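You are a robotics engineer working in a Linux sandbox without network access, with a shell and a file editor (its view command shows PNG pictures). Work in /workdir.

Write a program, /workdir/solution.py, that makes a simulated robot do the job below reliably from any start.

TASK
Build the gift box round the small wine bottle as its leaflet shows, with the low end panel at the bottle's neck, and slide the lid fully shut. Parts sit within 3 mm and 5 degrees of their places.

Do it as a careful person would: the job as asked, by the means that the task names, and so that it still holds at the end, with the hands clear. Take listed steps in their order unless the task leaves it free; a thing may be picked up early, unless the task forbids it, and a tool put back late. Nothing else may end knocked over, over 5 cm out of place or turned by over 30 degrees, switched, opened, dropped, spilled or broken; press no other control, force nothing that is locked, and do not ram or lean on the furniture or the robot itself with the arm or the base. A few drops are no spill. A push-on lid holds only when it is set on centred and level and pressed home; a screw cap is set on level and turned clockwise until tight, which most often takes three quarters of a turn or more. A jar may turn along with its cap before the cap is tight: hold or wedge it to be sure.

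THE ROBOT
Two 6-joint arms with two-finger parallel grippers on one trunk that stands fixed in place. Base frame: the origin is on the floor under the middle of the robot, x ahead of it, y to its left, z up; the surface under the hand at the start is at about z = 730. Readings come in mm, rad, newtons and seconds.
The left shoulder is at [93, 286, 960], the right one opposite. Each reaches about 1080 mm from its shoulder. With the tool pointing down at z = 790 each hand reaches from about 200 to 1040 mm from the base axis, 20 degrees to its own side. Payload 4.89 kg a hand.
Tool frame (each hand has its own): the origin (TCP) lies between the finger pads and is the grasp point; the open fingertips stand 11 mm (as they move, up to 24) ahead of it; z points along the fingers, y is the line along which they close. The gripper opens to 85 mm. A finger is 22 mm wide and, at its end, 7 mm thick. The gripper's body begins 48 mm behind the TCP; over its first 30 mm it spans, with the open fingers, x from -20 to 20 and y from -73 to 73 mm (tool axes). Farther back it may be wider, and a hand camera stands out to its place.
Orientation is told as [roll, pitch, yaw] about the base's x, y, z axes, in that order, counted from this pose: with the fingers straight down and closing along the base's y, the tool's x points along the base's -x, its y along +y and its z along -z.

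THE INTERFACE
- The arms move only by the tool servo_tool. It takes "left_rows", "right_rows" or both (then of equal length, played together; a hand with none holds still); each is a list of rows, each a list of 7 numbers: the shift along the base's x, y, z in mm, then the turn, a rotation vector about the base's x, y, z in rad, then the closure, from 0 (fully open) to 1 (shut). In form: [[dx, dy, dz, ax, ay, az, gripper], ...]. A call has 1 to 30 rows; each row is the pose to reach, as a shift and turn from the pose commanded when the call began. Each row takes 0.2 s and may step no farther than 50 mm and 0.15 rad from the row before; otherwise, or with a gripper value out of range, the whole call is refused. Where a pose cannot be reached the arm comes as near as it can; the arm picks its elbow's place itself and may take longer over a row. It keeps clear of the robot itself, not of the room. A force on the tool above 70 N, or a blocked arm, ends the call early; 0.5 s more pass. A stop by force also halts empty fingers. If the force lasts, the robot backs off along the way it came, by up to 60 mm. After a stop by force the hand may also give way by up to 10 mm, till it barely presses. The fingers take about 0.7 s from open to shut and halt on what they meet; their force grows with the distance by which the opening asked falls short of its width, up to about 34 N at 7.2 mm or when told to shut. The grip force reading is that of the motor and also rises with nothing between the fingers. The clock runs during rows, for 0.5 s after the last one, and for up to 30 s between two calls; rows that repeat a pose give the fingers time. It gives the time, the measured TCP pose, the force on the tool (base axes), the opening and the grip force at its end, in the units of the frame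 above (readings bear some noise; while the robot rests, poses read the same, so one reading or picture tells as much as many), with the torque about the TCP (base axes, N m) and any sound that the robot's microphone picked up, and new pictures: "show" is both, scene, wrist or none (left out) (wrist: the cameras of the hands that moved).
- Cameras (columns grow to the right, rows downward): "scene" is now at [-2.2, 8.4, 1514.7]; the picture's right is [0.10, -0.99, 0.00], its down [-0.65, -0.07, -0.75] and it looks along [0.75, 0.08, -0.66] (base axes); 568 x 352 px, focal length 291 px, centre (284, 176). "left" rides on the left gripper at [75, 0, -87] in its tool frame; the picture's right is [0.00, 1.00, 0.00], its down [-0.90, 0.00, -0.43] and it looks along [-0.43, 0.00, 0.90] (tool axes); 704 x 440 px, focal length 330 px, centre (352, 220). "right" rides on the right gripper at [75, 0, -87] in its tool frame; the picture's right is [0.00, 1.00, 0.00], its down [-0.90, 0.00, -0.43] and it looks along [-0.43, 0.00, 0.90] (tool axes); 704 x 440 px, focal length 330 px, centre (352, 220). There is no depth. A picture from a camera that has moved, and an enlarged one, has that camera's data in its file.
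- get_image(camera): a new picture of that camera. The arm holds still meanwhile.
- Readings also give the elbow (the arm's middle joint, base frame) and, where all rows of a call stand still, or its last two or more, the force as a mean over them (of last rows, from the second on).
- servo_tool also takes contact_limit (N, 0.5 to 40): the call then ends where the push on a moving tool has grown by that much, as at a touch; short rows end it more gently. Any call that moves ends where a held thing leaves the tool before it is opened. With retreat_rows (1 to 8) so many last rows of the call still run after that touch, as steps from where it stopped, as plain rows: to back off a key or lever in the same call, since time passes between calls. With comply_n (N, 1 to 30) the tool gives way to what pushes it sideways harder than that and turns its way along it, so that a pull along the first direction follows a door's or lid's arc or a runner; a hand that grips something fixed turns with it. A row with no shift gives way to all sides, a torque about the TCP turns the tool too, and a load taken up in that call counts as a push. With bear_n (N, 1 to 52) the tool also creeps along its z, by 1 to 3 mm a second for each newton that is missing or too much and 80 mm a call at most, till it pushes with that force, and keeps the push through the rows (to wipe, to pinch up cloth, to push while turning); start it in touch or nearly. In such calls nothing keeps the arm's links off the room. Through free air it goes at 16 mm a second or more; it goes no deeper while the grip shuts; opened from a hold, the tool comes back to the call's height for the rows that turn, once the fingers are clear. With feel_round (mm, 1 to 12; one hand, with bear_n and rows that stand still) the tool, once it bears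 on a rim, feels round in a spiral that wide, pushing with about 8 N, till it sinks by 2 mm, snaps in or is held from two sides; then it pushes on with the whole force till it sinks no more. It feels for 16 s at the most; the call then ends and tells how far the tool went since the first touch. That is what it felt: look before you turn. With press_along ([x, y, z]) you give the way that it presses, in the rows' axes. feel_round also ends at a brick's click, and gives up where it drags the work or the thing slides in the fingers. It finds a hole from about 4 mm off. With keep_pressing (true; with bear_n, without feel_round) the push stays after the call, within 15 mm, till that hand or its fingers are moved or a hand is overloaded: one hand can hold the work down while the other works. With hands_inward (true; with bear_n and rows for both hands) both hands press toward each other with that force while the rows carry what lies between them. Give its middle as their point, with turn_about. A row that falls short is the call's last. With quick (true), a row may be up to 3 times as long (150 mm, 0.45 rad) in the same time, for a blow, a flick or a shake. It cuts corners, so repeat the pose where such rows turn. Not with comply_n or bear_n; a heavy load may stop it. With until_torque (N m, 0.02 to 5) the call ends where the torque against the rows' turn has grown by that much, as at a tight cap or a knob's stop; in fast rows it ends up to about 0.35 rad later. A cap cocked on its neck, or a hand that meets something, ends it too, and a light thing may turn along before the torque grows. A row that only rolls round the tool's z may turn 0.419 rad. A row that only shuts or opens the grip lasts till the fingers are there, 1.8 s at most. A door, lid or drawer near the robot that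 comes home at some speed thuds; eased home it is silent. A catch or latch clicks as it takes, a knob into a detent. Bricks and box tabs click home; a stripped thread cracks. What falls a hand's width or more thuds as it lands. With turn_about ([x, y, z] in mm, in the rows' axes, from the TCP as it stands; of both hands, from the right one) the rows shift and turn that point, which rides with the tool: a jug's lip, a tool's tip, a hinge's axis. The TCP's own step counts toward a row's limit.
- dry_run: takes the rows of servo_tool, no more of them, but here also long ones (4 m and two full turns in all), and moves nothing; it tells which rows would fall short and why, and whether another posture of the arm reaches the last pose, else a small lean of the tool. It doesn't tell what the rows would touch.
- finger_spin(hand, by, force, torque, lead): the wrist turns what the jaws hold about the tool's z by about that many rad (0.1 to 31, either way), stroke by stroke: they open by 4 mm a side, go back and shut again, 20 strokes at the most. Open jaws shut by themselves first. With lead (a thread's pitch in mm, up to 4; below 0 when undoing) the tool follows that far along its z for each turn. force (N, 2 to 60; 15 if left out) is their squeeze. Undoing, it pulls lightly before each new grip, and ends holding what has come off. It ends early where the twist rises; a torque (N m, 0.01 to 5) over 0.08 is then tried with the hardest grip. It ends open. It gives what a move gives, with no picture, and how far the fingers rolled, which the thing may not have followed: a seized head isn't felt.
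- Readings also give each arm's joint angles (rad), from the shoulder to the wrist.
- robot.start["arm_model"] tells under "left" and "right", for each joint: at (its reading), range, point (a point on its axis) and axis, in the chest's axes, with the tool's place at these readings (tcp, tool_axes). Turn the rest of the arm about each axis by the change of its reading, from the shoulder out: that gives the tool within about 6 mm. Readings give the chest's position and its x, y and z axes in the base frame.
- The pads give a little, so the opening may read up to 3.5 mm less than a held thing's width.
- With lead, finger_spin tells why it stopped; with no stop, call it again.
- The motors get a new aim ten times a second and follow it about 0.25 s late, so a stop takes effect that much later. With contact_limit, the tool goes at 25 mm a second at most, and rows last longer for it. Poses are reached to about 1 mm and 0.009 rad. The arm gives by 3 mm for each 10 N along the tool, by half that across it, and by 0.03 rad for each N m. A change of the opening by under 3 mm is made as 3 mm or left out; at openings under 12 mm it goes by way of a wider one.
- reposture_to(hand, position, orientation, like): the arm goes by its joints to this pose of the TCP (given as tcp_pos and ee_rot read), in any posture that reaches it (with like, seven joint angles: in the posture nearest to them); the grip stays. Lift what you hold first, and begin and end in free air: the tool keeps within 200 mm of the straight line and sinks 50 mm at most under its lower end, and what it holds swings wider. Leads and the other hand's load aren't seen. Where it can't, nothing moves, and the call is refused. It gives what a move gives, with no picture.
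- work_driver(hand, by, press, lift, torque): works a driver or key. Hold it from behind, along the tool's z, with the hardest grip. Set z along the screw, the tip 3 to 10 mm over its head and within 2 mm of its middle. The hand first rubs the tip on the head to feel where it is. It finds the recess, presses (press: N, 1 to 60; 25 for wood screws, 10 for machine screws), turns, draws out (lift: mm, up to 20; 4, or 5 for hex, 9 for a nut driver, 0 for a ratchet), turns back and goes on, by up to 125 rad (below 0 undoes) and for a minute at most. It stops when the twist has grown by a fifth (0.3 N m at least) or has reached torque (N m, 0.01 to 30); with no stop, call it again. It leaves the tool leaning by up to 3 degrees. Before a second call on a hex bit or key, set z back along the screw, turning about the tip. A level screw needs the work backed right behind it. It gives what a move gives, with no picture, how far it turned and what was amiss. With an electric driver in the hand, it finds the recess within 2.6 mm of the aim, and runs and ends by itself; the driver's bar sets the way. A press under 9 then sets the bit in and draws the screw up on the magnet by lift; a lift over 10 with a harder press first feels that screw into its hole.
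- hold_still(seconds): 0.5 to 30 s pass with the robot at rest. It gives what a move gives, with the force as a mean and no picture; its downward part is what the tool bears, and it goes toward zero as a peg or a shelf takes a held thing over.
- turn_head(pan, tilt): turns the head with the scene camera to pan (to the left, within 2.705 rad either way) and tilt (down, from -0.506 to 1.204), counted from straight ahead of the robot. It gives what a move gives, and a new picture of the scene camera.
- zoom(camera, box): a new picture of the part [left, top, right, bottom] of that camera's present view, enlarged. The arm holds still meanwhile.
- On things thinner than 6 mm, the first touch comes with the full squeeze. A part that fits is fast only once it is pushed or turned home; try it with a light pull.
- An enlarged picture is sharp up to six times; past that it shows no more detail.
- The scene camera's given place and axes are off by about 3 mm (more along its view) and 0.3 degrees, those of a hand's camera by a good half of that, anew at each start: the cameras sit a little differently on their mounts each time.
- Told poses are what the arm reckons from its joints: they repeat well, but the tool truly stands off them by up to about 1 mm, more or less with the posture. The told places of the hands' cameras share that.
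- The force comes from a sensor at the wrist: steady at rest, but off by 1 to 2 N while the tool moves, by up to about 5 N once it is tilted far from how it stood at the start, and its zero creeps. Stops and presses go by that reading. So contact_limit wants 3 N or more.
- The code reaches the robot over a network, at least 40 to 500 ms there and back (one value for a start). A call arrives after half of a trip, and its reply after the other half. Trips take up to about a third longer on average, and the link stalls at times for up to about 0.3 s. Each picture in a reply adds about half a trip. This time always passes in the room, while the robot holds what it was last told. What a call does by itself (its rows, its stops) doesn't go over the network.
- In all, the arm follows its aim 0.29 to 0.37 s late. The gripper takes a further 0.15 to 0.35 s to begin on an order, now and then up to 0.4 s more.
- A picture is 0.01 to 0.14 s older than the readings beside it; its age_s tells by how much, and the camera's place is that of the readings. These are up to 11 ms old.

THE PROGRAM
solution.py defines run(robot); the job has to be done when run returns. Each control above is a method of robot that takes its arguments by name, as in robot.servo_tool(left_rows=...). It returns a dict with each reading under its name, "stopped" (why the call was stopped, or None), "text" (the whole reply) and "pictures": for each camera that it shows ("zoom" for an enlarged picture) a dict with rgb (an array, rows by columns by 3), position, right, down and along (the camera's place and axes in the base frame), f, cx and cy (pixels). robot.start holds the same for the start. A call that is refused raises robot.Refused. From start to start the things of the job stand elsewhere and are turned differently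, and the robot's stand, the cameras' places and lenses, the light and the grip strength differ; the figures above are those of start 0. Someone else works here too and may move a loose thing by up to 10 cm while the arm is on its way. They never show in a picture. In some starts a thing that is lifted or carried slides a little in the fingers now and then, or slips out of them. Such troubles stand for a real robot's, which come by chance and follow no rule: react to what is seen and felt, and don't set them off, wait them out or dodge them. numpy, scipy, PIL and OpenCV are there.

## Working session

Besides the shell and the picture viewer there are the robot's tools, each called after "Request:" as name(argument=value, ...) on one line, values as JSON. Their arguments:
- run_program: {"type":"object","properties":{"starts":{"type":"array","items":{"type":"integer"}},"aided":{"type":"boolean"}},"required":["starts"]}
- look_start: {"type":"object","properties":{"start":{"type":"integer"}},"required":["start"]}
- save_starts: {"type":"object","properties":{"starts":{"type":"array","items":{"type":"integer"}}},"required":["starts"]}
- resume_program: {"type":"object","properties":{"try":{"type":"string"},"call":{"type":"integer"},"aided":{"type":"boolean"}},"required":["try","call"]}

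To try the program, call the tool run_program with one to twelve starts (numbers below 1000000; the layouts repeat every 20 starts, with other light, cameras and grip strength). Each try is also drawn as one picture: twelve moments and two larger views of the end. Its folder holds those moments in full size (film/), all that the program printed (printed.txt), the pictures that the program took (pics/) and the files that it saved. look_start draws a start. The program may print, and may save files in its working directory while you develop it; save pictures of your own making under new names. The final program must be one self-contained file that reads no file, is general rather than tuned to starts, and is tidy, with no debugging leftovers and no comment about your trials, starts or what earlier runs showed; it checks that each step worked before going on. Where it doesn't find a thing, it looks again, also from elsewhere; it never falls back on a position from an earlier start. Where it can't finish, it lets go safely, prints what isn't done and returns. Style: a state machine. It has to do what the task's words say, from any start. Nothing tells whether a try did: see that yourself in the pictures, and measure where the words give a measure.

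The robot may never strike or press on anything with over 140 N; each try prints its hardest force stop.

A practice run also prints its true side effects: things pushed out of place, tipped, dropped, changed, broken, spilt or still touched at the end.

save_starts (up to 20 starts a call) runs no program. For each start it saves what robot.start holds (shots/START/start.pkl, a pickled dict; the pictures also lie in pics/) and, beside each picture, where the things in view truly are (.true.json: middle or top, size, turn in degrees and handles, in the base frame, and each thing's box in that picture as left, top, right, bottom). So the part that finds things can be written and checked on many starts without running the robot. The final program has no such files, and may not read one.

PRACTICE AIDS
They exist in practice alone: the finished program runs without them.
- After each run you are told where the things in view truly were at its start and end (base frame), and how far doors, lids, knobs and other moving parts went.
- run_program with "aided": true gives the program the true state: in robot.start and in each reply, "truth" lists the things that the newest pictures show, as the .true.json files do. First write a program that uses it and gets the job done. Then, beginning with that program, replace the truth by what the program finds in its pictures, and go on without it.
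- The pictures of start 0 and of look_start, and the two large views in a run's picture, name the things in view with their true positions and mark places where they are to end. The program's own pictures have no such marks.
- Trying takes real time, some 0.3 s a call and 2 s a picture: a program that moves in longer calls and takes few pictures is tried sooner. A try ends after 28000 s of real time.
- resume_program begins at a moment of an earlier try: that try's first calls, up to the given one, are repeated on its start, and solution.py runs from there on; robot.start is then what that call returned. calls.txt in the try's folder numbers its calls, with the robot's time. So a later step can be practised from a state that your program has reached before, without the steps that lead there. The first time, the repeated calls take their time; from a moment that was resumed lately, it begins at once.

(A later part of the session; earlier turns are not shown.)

Request:
run_program(starts=[132,133,134,135,136,137,138,139,142,145,147,150])

```text
start 132: the program ran to its end; ended at 691 s after 363 calls; force stops 0; side effects: none; picture: runs/035_start132/film.png
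truly, at the start (base frame, mm): grooved walnut corner post middle [705.0, -145.0, 790.0], turned 0.0 degrees; grooved walnut corner post middle [705.0, -195.0, 790.0], turned -90.0 degrees; grooved walnut corner post middle [705.0, -245.0, 790.0], turned -90.0 degrees; grooved walnut corner post middle [705.0, -295.0, 790.0], turned -180.0 degrees; railed side panel middle [836.0, 370.0, 785.0], turned -90.0 degrees; railed side panel middle [891.0, 370.0, 785.0], turned -90.0 degrees; tall end panel middle [775.0, 306.0, 785.0], turned -90.0 degrees; low end panel middle [775.0, 434.0, 779.0], turned -90.0 degrees; bottle neck cradle middle [720.0, 306.0, 766.0], turned -90.0 degrees; bottle foot cradle middle [687.0, 450.0, 756.0], turned -80.0 degrees; small wine bottle middle [941.0, -294.0, 840.0], turned 45.0 degrees; small sliding lid middle [815.0, -216.0, 769.0], turned -90.0 degrees; teal kit board middle [820.0, 70.0, 748.0], turned -90.0 degrees; mortised gift box floor middle [835.0, 70.0, 749.0], turned -90.0 degrees
truly, at the end (base frame, mm): grooved walnut corner post middle [888.0, 178.0, 790.0], turned 180.0 degrees; grooved walnut corner post middle [886.0, -38.0, 790.0], turned 90.0 degrees; grooved walnut corner post middle [784.0, 178.0, 790.0], turned -90.0 degrees; grooved walnut corner post middle [782.0, -38.0, 790.0], turned 0.0 degrees; railed side panel middle [882.0, 70.0, 794.0], turned 90.0 degrees; railed side panel middle [788.0, 71.0, 794.0], turned -90.0 degrees; tall end panel middle [836.0, 178.0, 794.0], turned 0.0 degrees; low end panel middle [834.0, -38.0, 788.0], turned 179.0 degrees; bottle neck cradle middle [835.0, -2.0, 767.0], turned 180.0 degrees; small wine bottle middle [835.0, 70.0, 788.0], turned 180.0 degrees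; small sliding lid middle [835.0, 64.0, 831.0], turned -91.0 degrees
Setback: the corner post sticks 6 mm before its seat
The gift box is built and its lid is shut.

start 133: the program ran to its end; ended at 716 s after 355 calls; force stops 0; side effects: none; picture: runs/035_start133/film.png
truly, at the start (base frame, mm): grooved walnut corner post middle [555.0, -245.0, 790.0], turned 0.0 degrees; grooved walnut corner post middle [555.0, -295.0, 790.0], turned -90.0 degrees; grooved walnut corner post middle [555.0, -345.0, 790.0], turned -90.0 degrees; grooved walnut corner post middle [555.0, -395.0, 790.0], turned -180.0 degrees; railed side panel middle [686.0, 270.0, 785.0], turned -90.0 degrees; railed side panel middle [741.0, 270.0, 785.0], turned -90.0 degrees; tall end panel middle [625.0, 206.0, 785.0], turned -90.0 degrees; low end panel middle [625.0, 334.0, 779.0], turned -90.0 degrees; bottle neck cradle middle [570.0, 206.0, 766.0], turned -90.0 degrees; bottle foot cradle middle [532.0, 102.0, 756.0], turned 36.0 degrees; small wine bottle middle [776.0, -595.0, 756.0], turned 179.0 degrees; small sliding lid middle [665.0, -316.0, 769.0], turned -90.0 degrees; teal kit board middle [670.0, -30.0, 748.0], turned -90.0 degrees; mortised gift box floor middle [685.0, -30.0, 749.0], turned -90.0 degrees; ice pail leaflet middle [939.0, -255.0, 863.0], turned -90.0 degrees
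truly, at the end (base frame, mm): grooved walnut corner post middle [737.0, 78.0, 790.0], turned 180.0 degrees; grooved walnut corner post middle [737.0, -138.0, 790.0], turned 90.0 degrees; grooved walnut corner post middle [633.0, 78.0, 790.0], turned -90.0 degrees; grooved walnut corner post middle [633.0, -138.0, 790.0], turned 0.0 degrees; railed side panel middle [732.0, -29.0, 794.0], turned 90.0 degrees; railed side panel middle [638.0, -30.0, 794.0], turned -90.0 degrees; tall end panel middle [685.0, 78.0, 794.0], turned 0.0 degrees; low end panel middle [685.0, -138.0, 788.0], turned 0.0 degrees; bottle neck cradle middle [685.0, -102.0, 767.0], turned 180.0 degrees; bottle foot cradle middle [685.0, 30.0, 762.0], turned 0.0 degrees; small wine bottle middle [685.0, -30.0, 788.0], turned 180.0 degrees; small sliding lid middle [686.0, -35.0, 831.0], turned -90.0 degrees
The gift box is built and its lid is shut.

start 134: the program ran to its end; ended at 871 s after 400 calls; force stops 0; side effects: none; picture: runs/035_start134/film.png
truly, at the start (base frame, mm): grooved walnut corner post middle [655.0, -295.0, 790.0], turned 0.0 degrees; grooved walnut corner post middle [655.0, -345.0, 790.0], turned -90.0 degrees; grooved walnut corner post middle [655.0, -395.0, 790.0], turned -90.0 degrees; grooved walnut corner post middle [655.0, -445.0, 790.0], turned -180.0 degrees; railed side panel middle [786.0, 220.0, 785.0], turned -90.0 degrees; railed side panel middle [841.0, 220.0, 785.0], turned -90.0 degrees; tall end panel middle [725.0, 156.0, 785.0], turned -90.0 degrees; low end panel middle [725.0, 284.0, 779.0], turned -90.0 degrees; bottle neck cradle middle [670.0, 156.0, 766.0], turned -90.0 degrees; bottle foot cradle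 middle [597.0, 222.0, 744.0], turned 84.0 degrees; small wine bottle middle [880.0, -420.0, 840.0], turned -5.0 degrees; small sliding lid middle [765.0, -366.0, 769.0], turned -90.0 degrees; teal kit board middle [770.0, -80.0, 748.0], turned -90.0 degrees; gift box leaflet middle [1039.0, 145.0, 863.0], turned -90.0 degrees; mortised gift box floor middle [785.0, -80.0, 749.0], turned -90.0 degrees
truly, at the end (base frame, mm): grooved walnut corner post middle [836.0, 29.0, 790.0], turned -180.0 degrees; grooved walnut corner post middle [837.0, -188.0, 790.0], turned 90.0 degrees; grooved walnut corner post middle [733.0, 28.0, 790.0], turned -90.0 degrees; grooved walnut corner post middle [733.0, -188.0, 790.0], turned 1.0 degrees; railed side panel middle [832.0, -79.0, 794.0], turned 90.0 degrees; railed side panel middle [738.0, -80.0, 794.0], turned -90.0 degrees; tall end panel middle [784.0, 28.0, 794.0], turned 0.0 degrees; low end panel middle [785.0, -188.0, 788.0], turned 0.0 degrees; small wine bottle middle [785.0, -80.0, 788.0], turned -180.0 degrees; small sliding lid middle [785.0, -85.0, 831.0], turned -90.0 degrees
The gift box is built and its lid is shut.

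start 135: the program ran to its end; ended at 685 s after 364 calls; force stops 0; side effects: none; picture: runs/035_start135/film.png
truly, at the start (base frame, mm): grooved walnut corner post middle [555.0, -245.0, 790.0], turned 0.0 degrees; grooved walnut corner post middle [555.0, -295.0, 790.0], turned -90.0 degrees; grooved walnut corner post middle [555.0, -345.0, 790.0], turned -90.0 degrees; grooved walnut corner post middle [555.0, -395.0, 790.0], turned -180.0 degrees; railed side panel middle [686.0, 270.0, 785.0], turned -90.0 degrees; railed side panel middle [741.0, 270.0, 785.0], turned -90.0 degrees; tall end panel middle [625.0, 206.0, 785.0], turned -90.0 degrees; low end panel middle [625.0, 334.0, 779.0], turned -90.0 degrees; bottle neck cradle middle [570.0, 206.0, 766.0], turned -90.0 degrees; bottle foot cradle middle [793.0, 262.0, 756.0], turned -73.0 degrees; small wine bottle middle [754.0, -378.0, 840.0], turned 95.0 degrees; small sliding lid middle [665.0, -316.0, 769.0], turned -90.0 degrees; gift box leaflet middle [939.0, 195.0, 863.0], turned -90.0 degrees; teal kit board middle [670.0, -30.0, 748.0], turned -90.0 degrees; mortised gift box floor middle [685.0, -30.0, 749.0], turned -90.0 degrees; ice pail leaflet middle [939.0, -255.0, 863.0], turned -90.0 degrees
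truly, at the end (base frame, mm): grooved walnut corner post middle [737.0, 79.0, 790.0], turned 180.0 degrees; grooved walnut corner post middle [737.0, -138.0, 790.0], turned 90.0 degrees; grooved walnut corner post middle [633.0, 79.0, 790.0], turned -90.0 degrees; grooved walnut corner post middle [633.0, -138.0, 790.0], turned 0.0 degrees; railed side panel middle [732.0, -29.0, 794.0], turned 90.0 degrees; railed side panel middle [638.0, -29.0, 794.0], turned -90.0 degrees; tall end panel middle [685.0, 79.0, 794.0], turned 0.0 degrees; low end panel middle [685.0, -138.0, 788.0], turned 0.0 degrees; bottle neck cradle middle [685.0, -102.0, 767.0], turned 180.0 degrees; bottle foot cradle middle [685.0, 30.0, 762.0], turned 180.0 degrees; small wine bottle middle [685.0, -29.0, 788.0], turned 0.0 degrees; small sliding lid middle [685.0, -35.0, 831.0], turned -90.0 degrees
The gift box is built and its lid is shut.

start 136: the program ran to its end; ended at 760 s after 354 calls; force stops 0; side effects: none; picture: runs/035_start136/film.png
truly, at the start (base frame, mm): grooved walnut corner post middle [605.0, -295.0, 790.0], turned 0.0 degrees; grooved walnut corner post middle [605.0, -345.0, 790.0], turned -90.0 degrees; grooved walnut corner post middle [605.0, -395.0, 790.0], turned -90.0 degrees; grooved walnut corner post middle [605.0, -445.0, 790.0], turned -180.0 degrees; railed side panel middle [736.0, 220.0, 785.0], turned -90.0 degrees; railed side panel middle [791.0, 220.0, 785.0], turned -90.0 degrees; tall end panel middle [675.0, 156.0, 785.0], turned -90.0 degrees; low end panel middle [675.0, 284.0, 779.0], turned -90.0 degrees; bottle neck cradle middle [620.0, 156.0, 766.0], turned -90.0 degrees; bottle foot cradle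 middle [840.0, 68.0, 756.0], turned 86.0 degrees; small wine bottle middle [835.0, -459.0, 840.0], turned -132.0 degrees; small sliding lid middle [715.0, -366.0, 769.0], turned -90.0 degrees; teal kit board middle [720.0, -80.0, 748.0], turned -90.0 degrees; mortised gift box floor middle [735.0, -80.0, 749.0], turned -90.0 degrees; ice pail leaflet middle [989.0, -305.0, 863.0], turned -90.0 degrees
truly, at the end (base frame, mm): grooved walnut corner post middle [787.0, 28.0, 790.0], turned 180.0 degrees; grooved walnut corner post middle [786.0, -188.0, 790.0], turned 90.0 degrees; grooved walnut corner post middle [683.0, 28.0, 790.0], turned -90.0 degrees; grooved walnut corner post middle [683.0, -188.0, 790.0], turned 0.0 degrees; railed side panel middle [781.0, -80.0, 794.0], turned 90.0 degrees; railed side panel middle [688.0, -80.0, 794.0], turned -90.0 degrees; tall end panel middle [735.0, 28.0, 794.0], turned 0.0 degrees; low end panel middle [735.0, -188.0, 788.0], turned 180.0 degrees; small wine bottle middle [735.0, -80.0, 788.0], turned 180.0 degrees; small sliding lid middle [734.0, -86.0, 831.0], turned -90.0 degrees
The gift box is built and its lid is shut.

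start 137: the program ran to its end; ended at 819 s after 385 calls; force stops 0; side effects: none; picture: runs/035_start137/film.png
truly, at the start (base frame, mm): grooved walnut corner post middle [655.0, -245.0, 790.0], turned 0.0 degrees; grooved walnut corner post middle [655.0, -295.0, 790.0], turned -90.0 degrees; grooved walnut corner post middle [655.0, -345.0, 790.0], turned -90.0 degrees; grooved walnut corner post middle [655.0, -395.0, 790.0], turned -180.0 degrees; railed side panel middle [786.0, 270.0, 785.0], turned -90.0 degrees; railed side panel middle [841.0, 270.0, 785.0], turned -90.0 degrees; tall end panel middle [725.0, 206.0, 785.0], turned -90.0 degrees; low end panel middle [725.0, 334.0, 779.0], turned -90.0 degrees; bottle neck cradle middle [670.0, 206.0, 766.0], turned -90.0 degrees; bottle foot cradle middle [658.0, 17.0, 756.0], turned -163.0 degrees; small wine bottle middle [852.0, -597.0, 756.0], turned -179.0 degrees; small sliding lid middle [765.0, -316.0, 769.0], turned -90.0 degrees; teal kit board middle [770.0, -30.0, 748.0], turned -90.0 degrees; mortised gift box floor middle [785.0, -30.0, 749.0], turned -90.0 degrees; gift box leaflet middle [1039.0, 195.0, 863.0], turned -90.0 degrees
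truly, at the end (base frame, mm): grooved walnut corner post middle [837.0, 78.0, 790.0], turned -180.0 degrees; grooved walnut corner post middle [837.0, -138.0, 790.0], turned 90.0 degrees; grooved walnut corner post middle [733.0, 78.0, 790.0], turned -90.0 degrees; grooved walnut corner post middle [733.0, -138.0, 790.0], turned 0.0 degrees; railed side panel middle [832.0, -30.0, 794.0], turned 90.0 degrees; railed side panel middle [738.0, -30.0, 794.0], turned -90.0 degrees; tall end panel middle [785.0, 78.0, 794.0], turned 0.0 degrees; low end panel middle [785.0, -139.0, 788.0], turned -180.0 degrees; small wine bottle middle [785.0, -30.0, 788.0], turned 180.0 degrees; small sliding lid middle [786.0, -36.0, 831.0], turned -90.0 degrees
Setback: the corner post has slipped out of the fingers
The gift box is built and its lid is shut.

start 138: the program ran to its end; ended at 796 s after 428 calls; force stops 0; side effects: none; picture: runs/035_start138/film.png
truly, at the start (base frame, mm): grooved walnut corner post middle [655.0, -295.0, 790.0], turned 0.0 degrees; grooved walnut corner post middle [655.0, -345.0, 790.0], turned -90.0 degrees; grooved walnut corner post middle [655.0, -395.0, 790.0], turned -90.0 degrees; grooved walnut corner post middle [655.0, -445.0, 790.0], turned -180.0 degrees; railed side panel middle [786.0, 220.0, 785.0], turned -90.0 degrees; railed side panel middle [841.0, 220.0, 785.0], turned -90.0 degrees; tall end panel middle [725.0, 156.0, 785.0], turned -90.0 degrees; low end panel middle [725.0, 284.0, 779.0], turned -90.0 degrees; bottle neck cradle middle [670.0, 156.0, 766.0], turned -90.0 degrees; bottle foot cradle middle [594.0, 94.0, 734.0], turned 80.0 degrees; small wine bottle middle [823.0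, -657.0, 756.0], turned 180.0 degrees; small sliding lid middle [765.0, -366.0, 769.0], turned -90.0 degrees; teal kit board middle [770.0, -80.0, 748.0], turned -90.0 degrees; mortised gift box floor middle [785.0, -80.0, 749.0], turned -90.0 degrees; ice pail leaflet middle [1039.0, -305.0, 863.0], turned -90.0 degrees
truly, at the end (base frame, mm): grooved walnut corner post middle [836.0, 28.0, 790.0], turned -180.0 degrees; grooved walnut corner post middle [837.0, -188.0, 790.0], turned 90.0 degrees; grooved walnut corner post middle [732.0, 28.0, 790.0], turned -90.0 degrees; grooved walnut corner post middle [733.0, -189.0, 790.0], turned 0.0 degrees; railed side panel middle [831.0, -80.0, 794.0], turned 90.0 degrees; railed side panel middle [738.0, -80.0, 794.0], turned -90.0 degrees; tall end panel middle [784.0, 28.0, 794.0], turned 0.0 degrees; low end panel middle [785.0, -189.0, 788.0], turned -180.0 degrees; small wine bottle middle [785.0, -81.0, 788.0], turned 180.0 degrees; small sliding lid middle [785.0, -85.0, 831.0], turned -90.0 degrees
Setback: the corner post has slipped out of the fingers
Setback: the corner post sticks 6 mm before its seat
Setback: the corner post sticks 6 mm before its seat
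Setback: the corner post sticks 6 mm before its seat
Setback: the corner post sticks 6 mm before its seat
The gift box is built and its lid is shut.

start 139: the program ran to its end; ended at 789 s after 392 calls; force stops 0; side effects: none; picture: runs/035_start139/film.png
truly, at the start (base frame, mm): grooved walnut corner post middle [655.0, -245.0, 790.0], turned 0.0 degrees; grooved walnut corner post middle [655.0, -295.0, 790.0], turned -90.0 degrees; grooved walnut corner post middle [655.0, -345.0, 790.0], turned -90.0 degrees; grooved walnut corner post middle [655.0, -395.0, 790.0], turned -180.0 degrees; railed side panel middle [786.0, 270.0, 785.0], turned -90.0 degrees; railed side panel middle [841.0, 270.0, 785.0], turned -90.0 degrees; tall end panel middle [725.0, 206.0, 785.0], turned -90.0 degrees; low end panel middle [725.0, 334.0, 779.0], turned -90.0 degrees; bottle neck cradle middle [670.0, 206.0, 766.0], turned -90.0 degrees; bottle foot cradle middle [582.0, 336.0, 734.0], turned 121.0 degrees; small wine bottle middle [805.0, -609.0, 756.0], turned 179.0 degrees; small sliding lid middle [765.0, -316.0, 769.0], turned -90.0 degrees; teal kit board middle [770.0, -30.0, 748.0], turned -90.0 degrees; mortised gift box floor middle [785.0, -30.0, 749.0], turned -90.0 degrees; gift box leaflet middle [1039.0, 195.0, 863.0], turned -90.0 degrees
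truly, at the end (base frame, mm): grooved walnut corner post middle [837.0, 79.0, 790.0], turned -180.0 degrees; grooved walnut corner post middle [837.0, -138.0, 790.0], turned 90.0 degrees; grooved walnut corner post middle [733.0, 79.0, 790.0], turned -90.0 degrees; grooved walnut corner post middle [733.0, -138.0, 790.0], turned 0.0 degrees; railed side panel middle [832.0, -29.0, 794.0], turned 90.0 degrees; railed side panel middle [738.0, -29.0, 794.0], turned -90.0 degrees; tall end panel middle [785.0, 79.0, 794.0], turned 0.0 degrees; low end panel middle [785.0, -138.0, 788.0], turned -180.0 degrees; small wine bottle middle [785.0, -29.0, 788.0], turned 180.0 degrees; small sliding lid middle [785.0, -35.0, 831.0], turned -90.0 degrees
Setback: the corner post sticks 6 mm before its seat
Setback: the corner post sticks 6 mm before its seat
The gift box is built and its lid is shut.

start 142: the program ran to its end; ended at 786 s after 354 calls; force stops 0; side effects: none; picture: runs/035_start142/film.png
truly, at the start (base frame, mm): grooved walnut corner post middle [555.0, -145.0, 790.0], turned 0.0 degrees; grooved walnut corner post middle [555.0, -195.0, 790.0], turned -90.0 degrees; grooved walnut corner post middle [555.0, -245.0, 790.0], turned -90.0 degrees; grooved walnut corner post middle [555.0, -295.0, 790.0], turned -180.0 degrees; railed side panel middle [686.0, 370.0, 785.0], turned -90.0 degrees; railed side panel middle [741.0, 370.0, 785.0], turned -90.0 degrees; tall end panel middle [625.0, 306.0, 785.0], turned -90.0 degrees; low end panel middle [625.0, 434.0, 779.0], turned -90.0 degrees; bottle neck cradle middle [570.0, 306.0, 766.0], turned -90.0 degrees; bottle foot cradle middle [538.0, 462.0, 756.0],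 turned -80.0 degrees; small wine bottle middle [711.0, -505.0, 756.0], turned -177.0 degrees; small sliding lid middle [665.0, -216.0, 769.0], turned -90.0 degrees; mortised gift box floor middle [685.0, 70.0, 749.0], turned -90.0 degrees; ice pail leaflet middle [939.0, -155.0, 863.0], turned -90.0 degrees; teal kit board middle [670.0, 70.0, 748.0], turned -90.0 degrees; gift box leaflet middle [939.0, 295.0, 863.0], turned -90.0 degrees
truly, at the end (base frame, mm): grooved walnut corner post middle [737.0, 178.0, 790.0], turned -180.0 degrees; grooved walnut corner post middle [737.0, -38.0, 790.0], turned 91.0 degrees; grooved walnut corner post middle [633.0, 178.0, 790.0], turned -90.0 degrees; grooved walnut corner post middle [633.0, -38.0, 790.0], turned 0.0 degrees; railed side panel middle [732.0, 71.0, 794.0], turned 90.0 degrees; railed side panel middle [638.0, 70.0, 794.0], turned -90.0 degrees; tall end panel middle [684.0, 178.0, 794.0], turned 0.0 degrees; low end panel middle [684.0, -38.0, 788.0], turned -180.0 degrees; bottle neck cradle middle [685.0, -2.0, 767.0], turned 180.0 degrees; bottle foot cradle middle [685.0, 130.0, 762.0], turned 180.0 degrees; small wine bottle middle [685.0, 69.0, 788.0], turned 179.0 degrees; small sliding lid middle [685.0, 64.0, 831.0], turned -90.0 degrees
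The gift box is built and its lid is shut.

start 145: the program ran to its end; ended at 663 s after 363 calls; force stops 0; side effects: none; picture: runs/035_start145/film.png
truly, at the start (base frame, mm): grooved walnut corner post middle [555.0, -195.0, 790.0], turned 0.0 degrees; grooved walnut corner post middle [555.0, -245.0, 790.0], turned -90.0 degrees; grooved walnut corner post middle [555.0, -295.0, 790.0], turned -90.0 degrees; grooved walnut corner post middle [555.0, -345.0, 790.0], turned -180.0 degrees; railed side panel middle [686.0, 320.0, 785.0], turned -90.0 degrees; railed side panel middle [741.0, 320.0, 785.0], turned -90.0 degrees; tall end panel middle [625.0, 256.0, 785.0], turned -90.0 degrees; low end panel middle [625.0, 384.0, 779.0], turned -90.0 degrees; bottle neck cradle middle [570.0, 256.0, 766.0], turned -90.0 degrees; bottle foot cradle middle [495.0, 433.0, 734.0], turned 78.0 degrees; small wine bottle middle [682.0, -549.0, 756.0], turned 0.0 degrees; small sliding lid middle [665.0, -266.0, 769.0], turned -90.0 degrees; teal kit board middle [670.0, 20.0, 748.0], turned -90.0 degrees; gift box leaflet middle [939.0, 245.0, 863.0], turned -90.0 degrees; mortised gift box floor middle [685.0, 20.0, 749.0], turned -90.0 degrees; ice pail leaflet middle [939.0, -205.0, 863.0], turned -90.0 degrees
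truly, at the end (base frame, mm): grooved walnut corner post middle [737.0, 128.0, 790.0], turned 180.0 degrees; grooved walnut corner post middle [736.0, -88.0, 790.0], turned 90.0 degrees; grooved walnut corner post middle [633.0, 128.0, 790.0], turned -90.0 degrees; grooved walnut corner post middle [633.0, -88.0, 790.0], turned 0.0 degrees; railed side panel middle [732.0, 20.0, 794.0], turned 90.0 degrees; railed side panel middle [638.0, 20.0, 794.0], turned -90.0 degrees; tall end panel middle [685.0, 128.0, 794.0], turned 0.0 degrees; low end panel middle [684.0, -88.0, 788.0], turned -180.0 degrees; bottle neck cradle middle [685.0, -52.0, 767.0], turned 180.0 degrees; bottle foot cradle middle [685.0, 80.0, 762.0], turned 0.0 degrees; small wine bottle middle [685.0, 19.0, 788.0], turned 0.0 degrees; small sliding lid middle [685.0, 14.0, 831.0], turned -90.0 degrees
The gift box is built and its lid is shut.

start 147: the program ran to its end; ended at 753 s after 366 calls; force stops 0; side effects: none; picture: runs/035_start147/film.png
truly, at the start (base frame, mm): grooved walnut corner post middle [755.0, -145.0, 790.0], turned 0.0 degrees; grooved walnut corner post middle [755.0, -195.0, 790.0], turned -90.0 degrees; grooved walnut corner post middle [755.0, -245.0, 790.0], turned -90.0 degrees; grooved walnut corner post middle [755.0, -295.0, 790.0], turned -180.0 degrees; railed side panel middle [886.0, 370.0, 785.0], turned -90.0 degrees; railed side panel middle [941.0, 370.0, 785.0], turned -90.0 degrees; tall end panel middle [825.0, 306.0, 785.0], turned -90.0 degrees; low end panel middle [825.0, 434.0, 779.0], turned -90.0 degrees; bottle neck cradle middle [770.0, 306.0, 766.0], turned -90.0 degrees; small wine bottle middle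 [993.0, -322.0, 840.0], turned -164.0 degrees; small sliding lid middle [865.0, -216.0, 769.0], turned -90.0 degrees; teal kit board middle [870.0, 70.0, 748.0], turned -90.0 degrees; mortised gift box floor middle [885.0, 70.0, 749.0], turned -90.0 degrees
truly, at the end (base frame, mm): grooved walnut corner post middle [938.0, -38.0, 790.0], turned 90.0 degrees; grooved walnut corner post middle [937.0, 179.0, 790.0], turned -180.0 degrees; grooved walnut corner post middle [833.0, 178.0, 790.0], turned -90.0 degrees; grooved walnut corner post middle [833.0, -38.0, 790.0], turned 0.0 degrees; railed side panel middle [932.0, 71.0, 794.0], turned 90.0 degrees; railed side panel middle [838.0, 70.0, 794.0], turned -90.0 degrees; tall end panel middle [885.0, 179.0, 794.0], turned 0.0 degrees; low end panel middle [885.0, -38.0, 788.0], turned -179.0 degrees; small wine bottle middle [885.0, 70.0, 788.0], turned 180.0 degrees; small sliding lid middle [886.0, 65.0, 831.0], turned -90.0 degrees
The gift box is built and its lid is shut.

start 150: the program ran to its end; ended at 788 s after 371 calls; force stops 0; side effects: none; picture: runs/035_start150/film.png
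truly, at the start (base frame, mm): grooved walnut corner post middle [755.0, -195.0, 790.0], turned 0.0 degrees; grooved walnut corner post middle [755.0, -245.0, 790.0], turned -90.0 degrees; grooved walnut corner post middle [755.0, -295.0, 790.0], turned -90.0 degrees; grooved walnut corner post middle [755.0, -345.0, 790.0], turned -180.0 degrees; railed side panel middle [886.0, 320.0, 785.0], turned -90.0 degrees; railed side panel middle [941.0, 320.0, 785.0], turned -90.0 degrees; tall end panel middle [825.0, 256.0, 785.0], turned -90.0 degrees; low end panel middle [825.0, 384.0, 779.0], turned -90.0 degrees; bottle neck cradle middle [770.0, 256.0, 766.0], turned -90.0 degrees; bottle foot cradle middle [736.0, 369.0, 756.0], turned 103.0 degrees; small wine bottle middle [980.0, -318.0, 840.0], turned -179.0 degrees; small sliding lid middle [865.0, -266.0, 769.0], turned -90.0 degrees; teal kit board middle [870.0, 20.0, 748.0], turned -90.0 degrees; mortised gift box floor middle [885.0, 20.0, 749.0], turned -90.0 degrees
truly, at the end (base frame, mm): grooved walnut corner post middle [937.0, -88.0, 790.0], turned 90.0 degrees; grooved walnut corner post middle [936.0, 128.0, 790.0], turned -180.0 degrees; grooved walnut corner post middle [832.0, 127.0, 790.0], turned -90.0 degrees; grooved walnut corner post middle [833.0, -89.0, 790.0], turned 0.0 degrees; railed side panel middle [932.0, 20.0, 794.0], turned 90.0 degrees; railed side panel middle [838.0, 19.0, 794.0], turned -90.0 degrees; tall end panel middle [884.0, 128.0, 794.0], turned 0.0 degrees; low end panel middle [885.0, -89.0, 788.0], turned -180.0 degrees; small wine bottle middle [885.0, 21.0, 788.0], turned -180.0 degrees; small sliding lid middle [885.0, 14.0, 831.0], turned -90.0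 degrees
Setback: the neck cradle sticks 6 mm before its seat
Setback: the neck cradle sticks 7 mm before its seat
The gift box is built and its lid is shut.
```

```bash
cd /workdir; ls runs/035_start138 runs/035_start138/film; cp solution.py dev/good_035.py; df -h /workdir | tail -1; du -sh runs
```

```text
runs/035_start138:
calls.txt
film
film.png
pics
printed.txt
solution.py

runs/035_start138/film:
00_0s.png
01_24s.png
02_65s.png
03_99s.png
04_144s.png
05_185s.png
06_251s.png
07_318s.png
08_404s.png
09_504s.png
10_672s.png
11_796s.png
/dev/vda        252G   13G   69G  16% /
9.3G	runs
```

View /workdir/runs/035_start138/film.png

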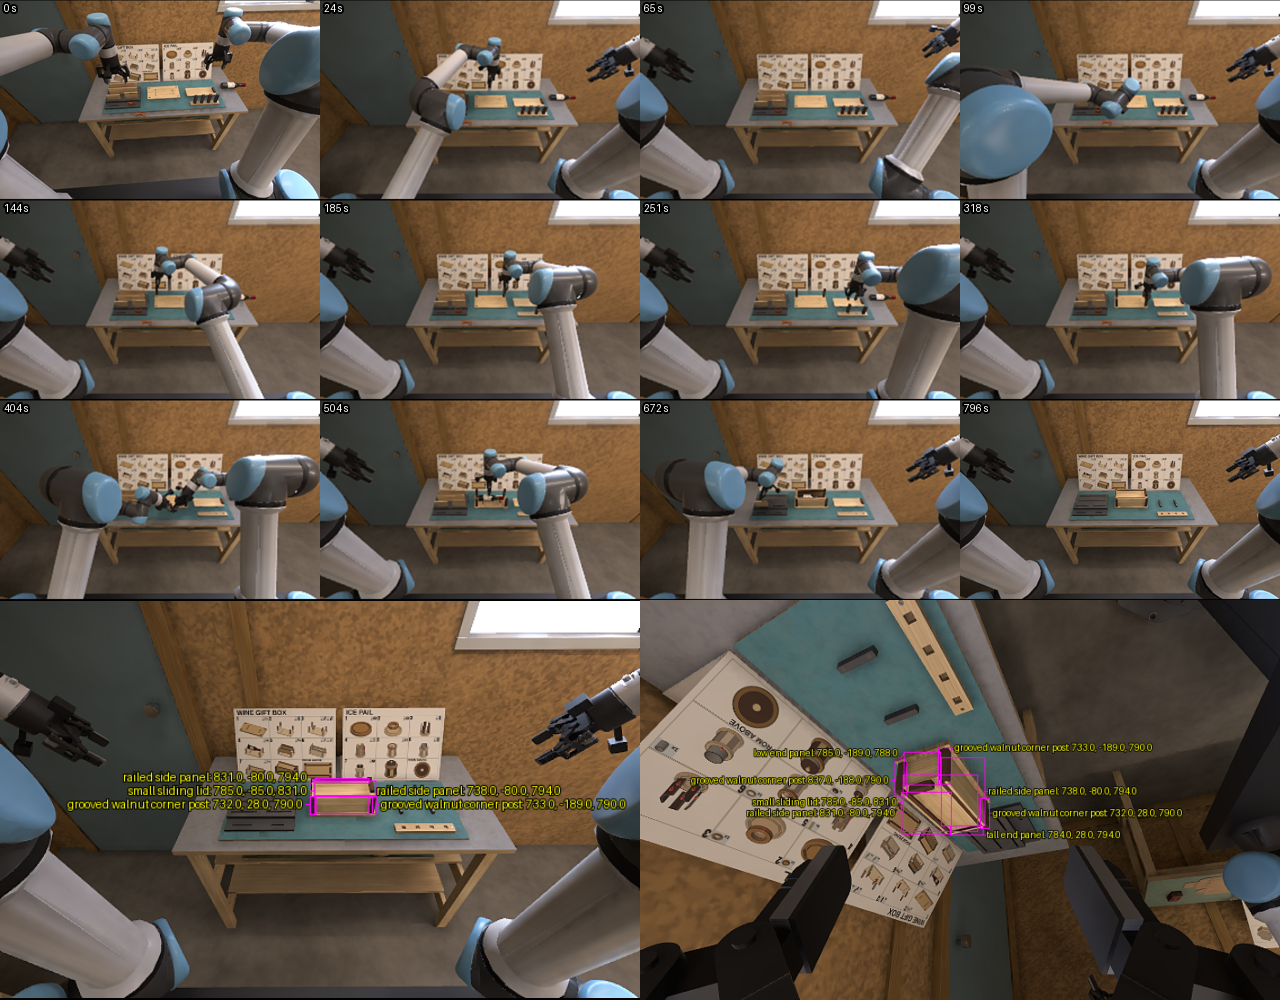

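```bash
cd /workdir; for d in runs/0{1,2,3}*; do if grep -q "slipped" $d/printed.txt 2>/dev/null && ! grep -q FORCED $d/log.txt 2>/dev/null; then echo $d $(grep slipped $d/printed.txt | sed 's/Setback: the //; s/ has slipped out of the fingers/;/') $(grep -B8 'SETBACK.*slipped' $d/log.txt 2>/dev/null | grep -E '^[a-z]' | awk '{print $1,$3}' | tail -1); fi; done; cp dev/shim.py solution.py; cat solution.py
```

```text
runs/019_start13 corner post; carry 3
runs/021_start23 foot cradle; carry 4
runs/027_start38 side panel; carry 8
runs/028_start40 neck cradle; carry 5
runs/028_start42 corner post; lift 1
runs/028_start45 corner post; lift 3
runs/028_start46 corner post; carry 3
runs/029_start24 corner post; carry 3
runs/034_start126 side panel; side panel; lift 8
runs/035_start137 corner post;
runs/035_start138 corner post;
import sys; sys.path.insert(0,'/workdir/dev'); import logged
def run(robot): logged.run(robot, lambda job,n: job.setbacks[job.step]>9)
```

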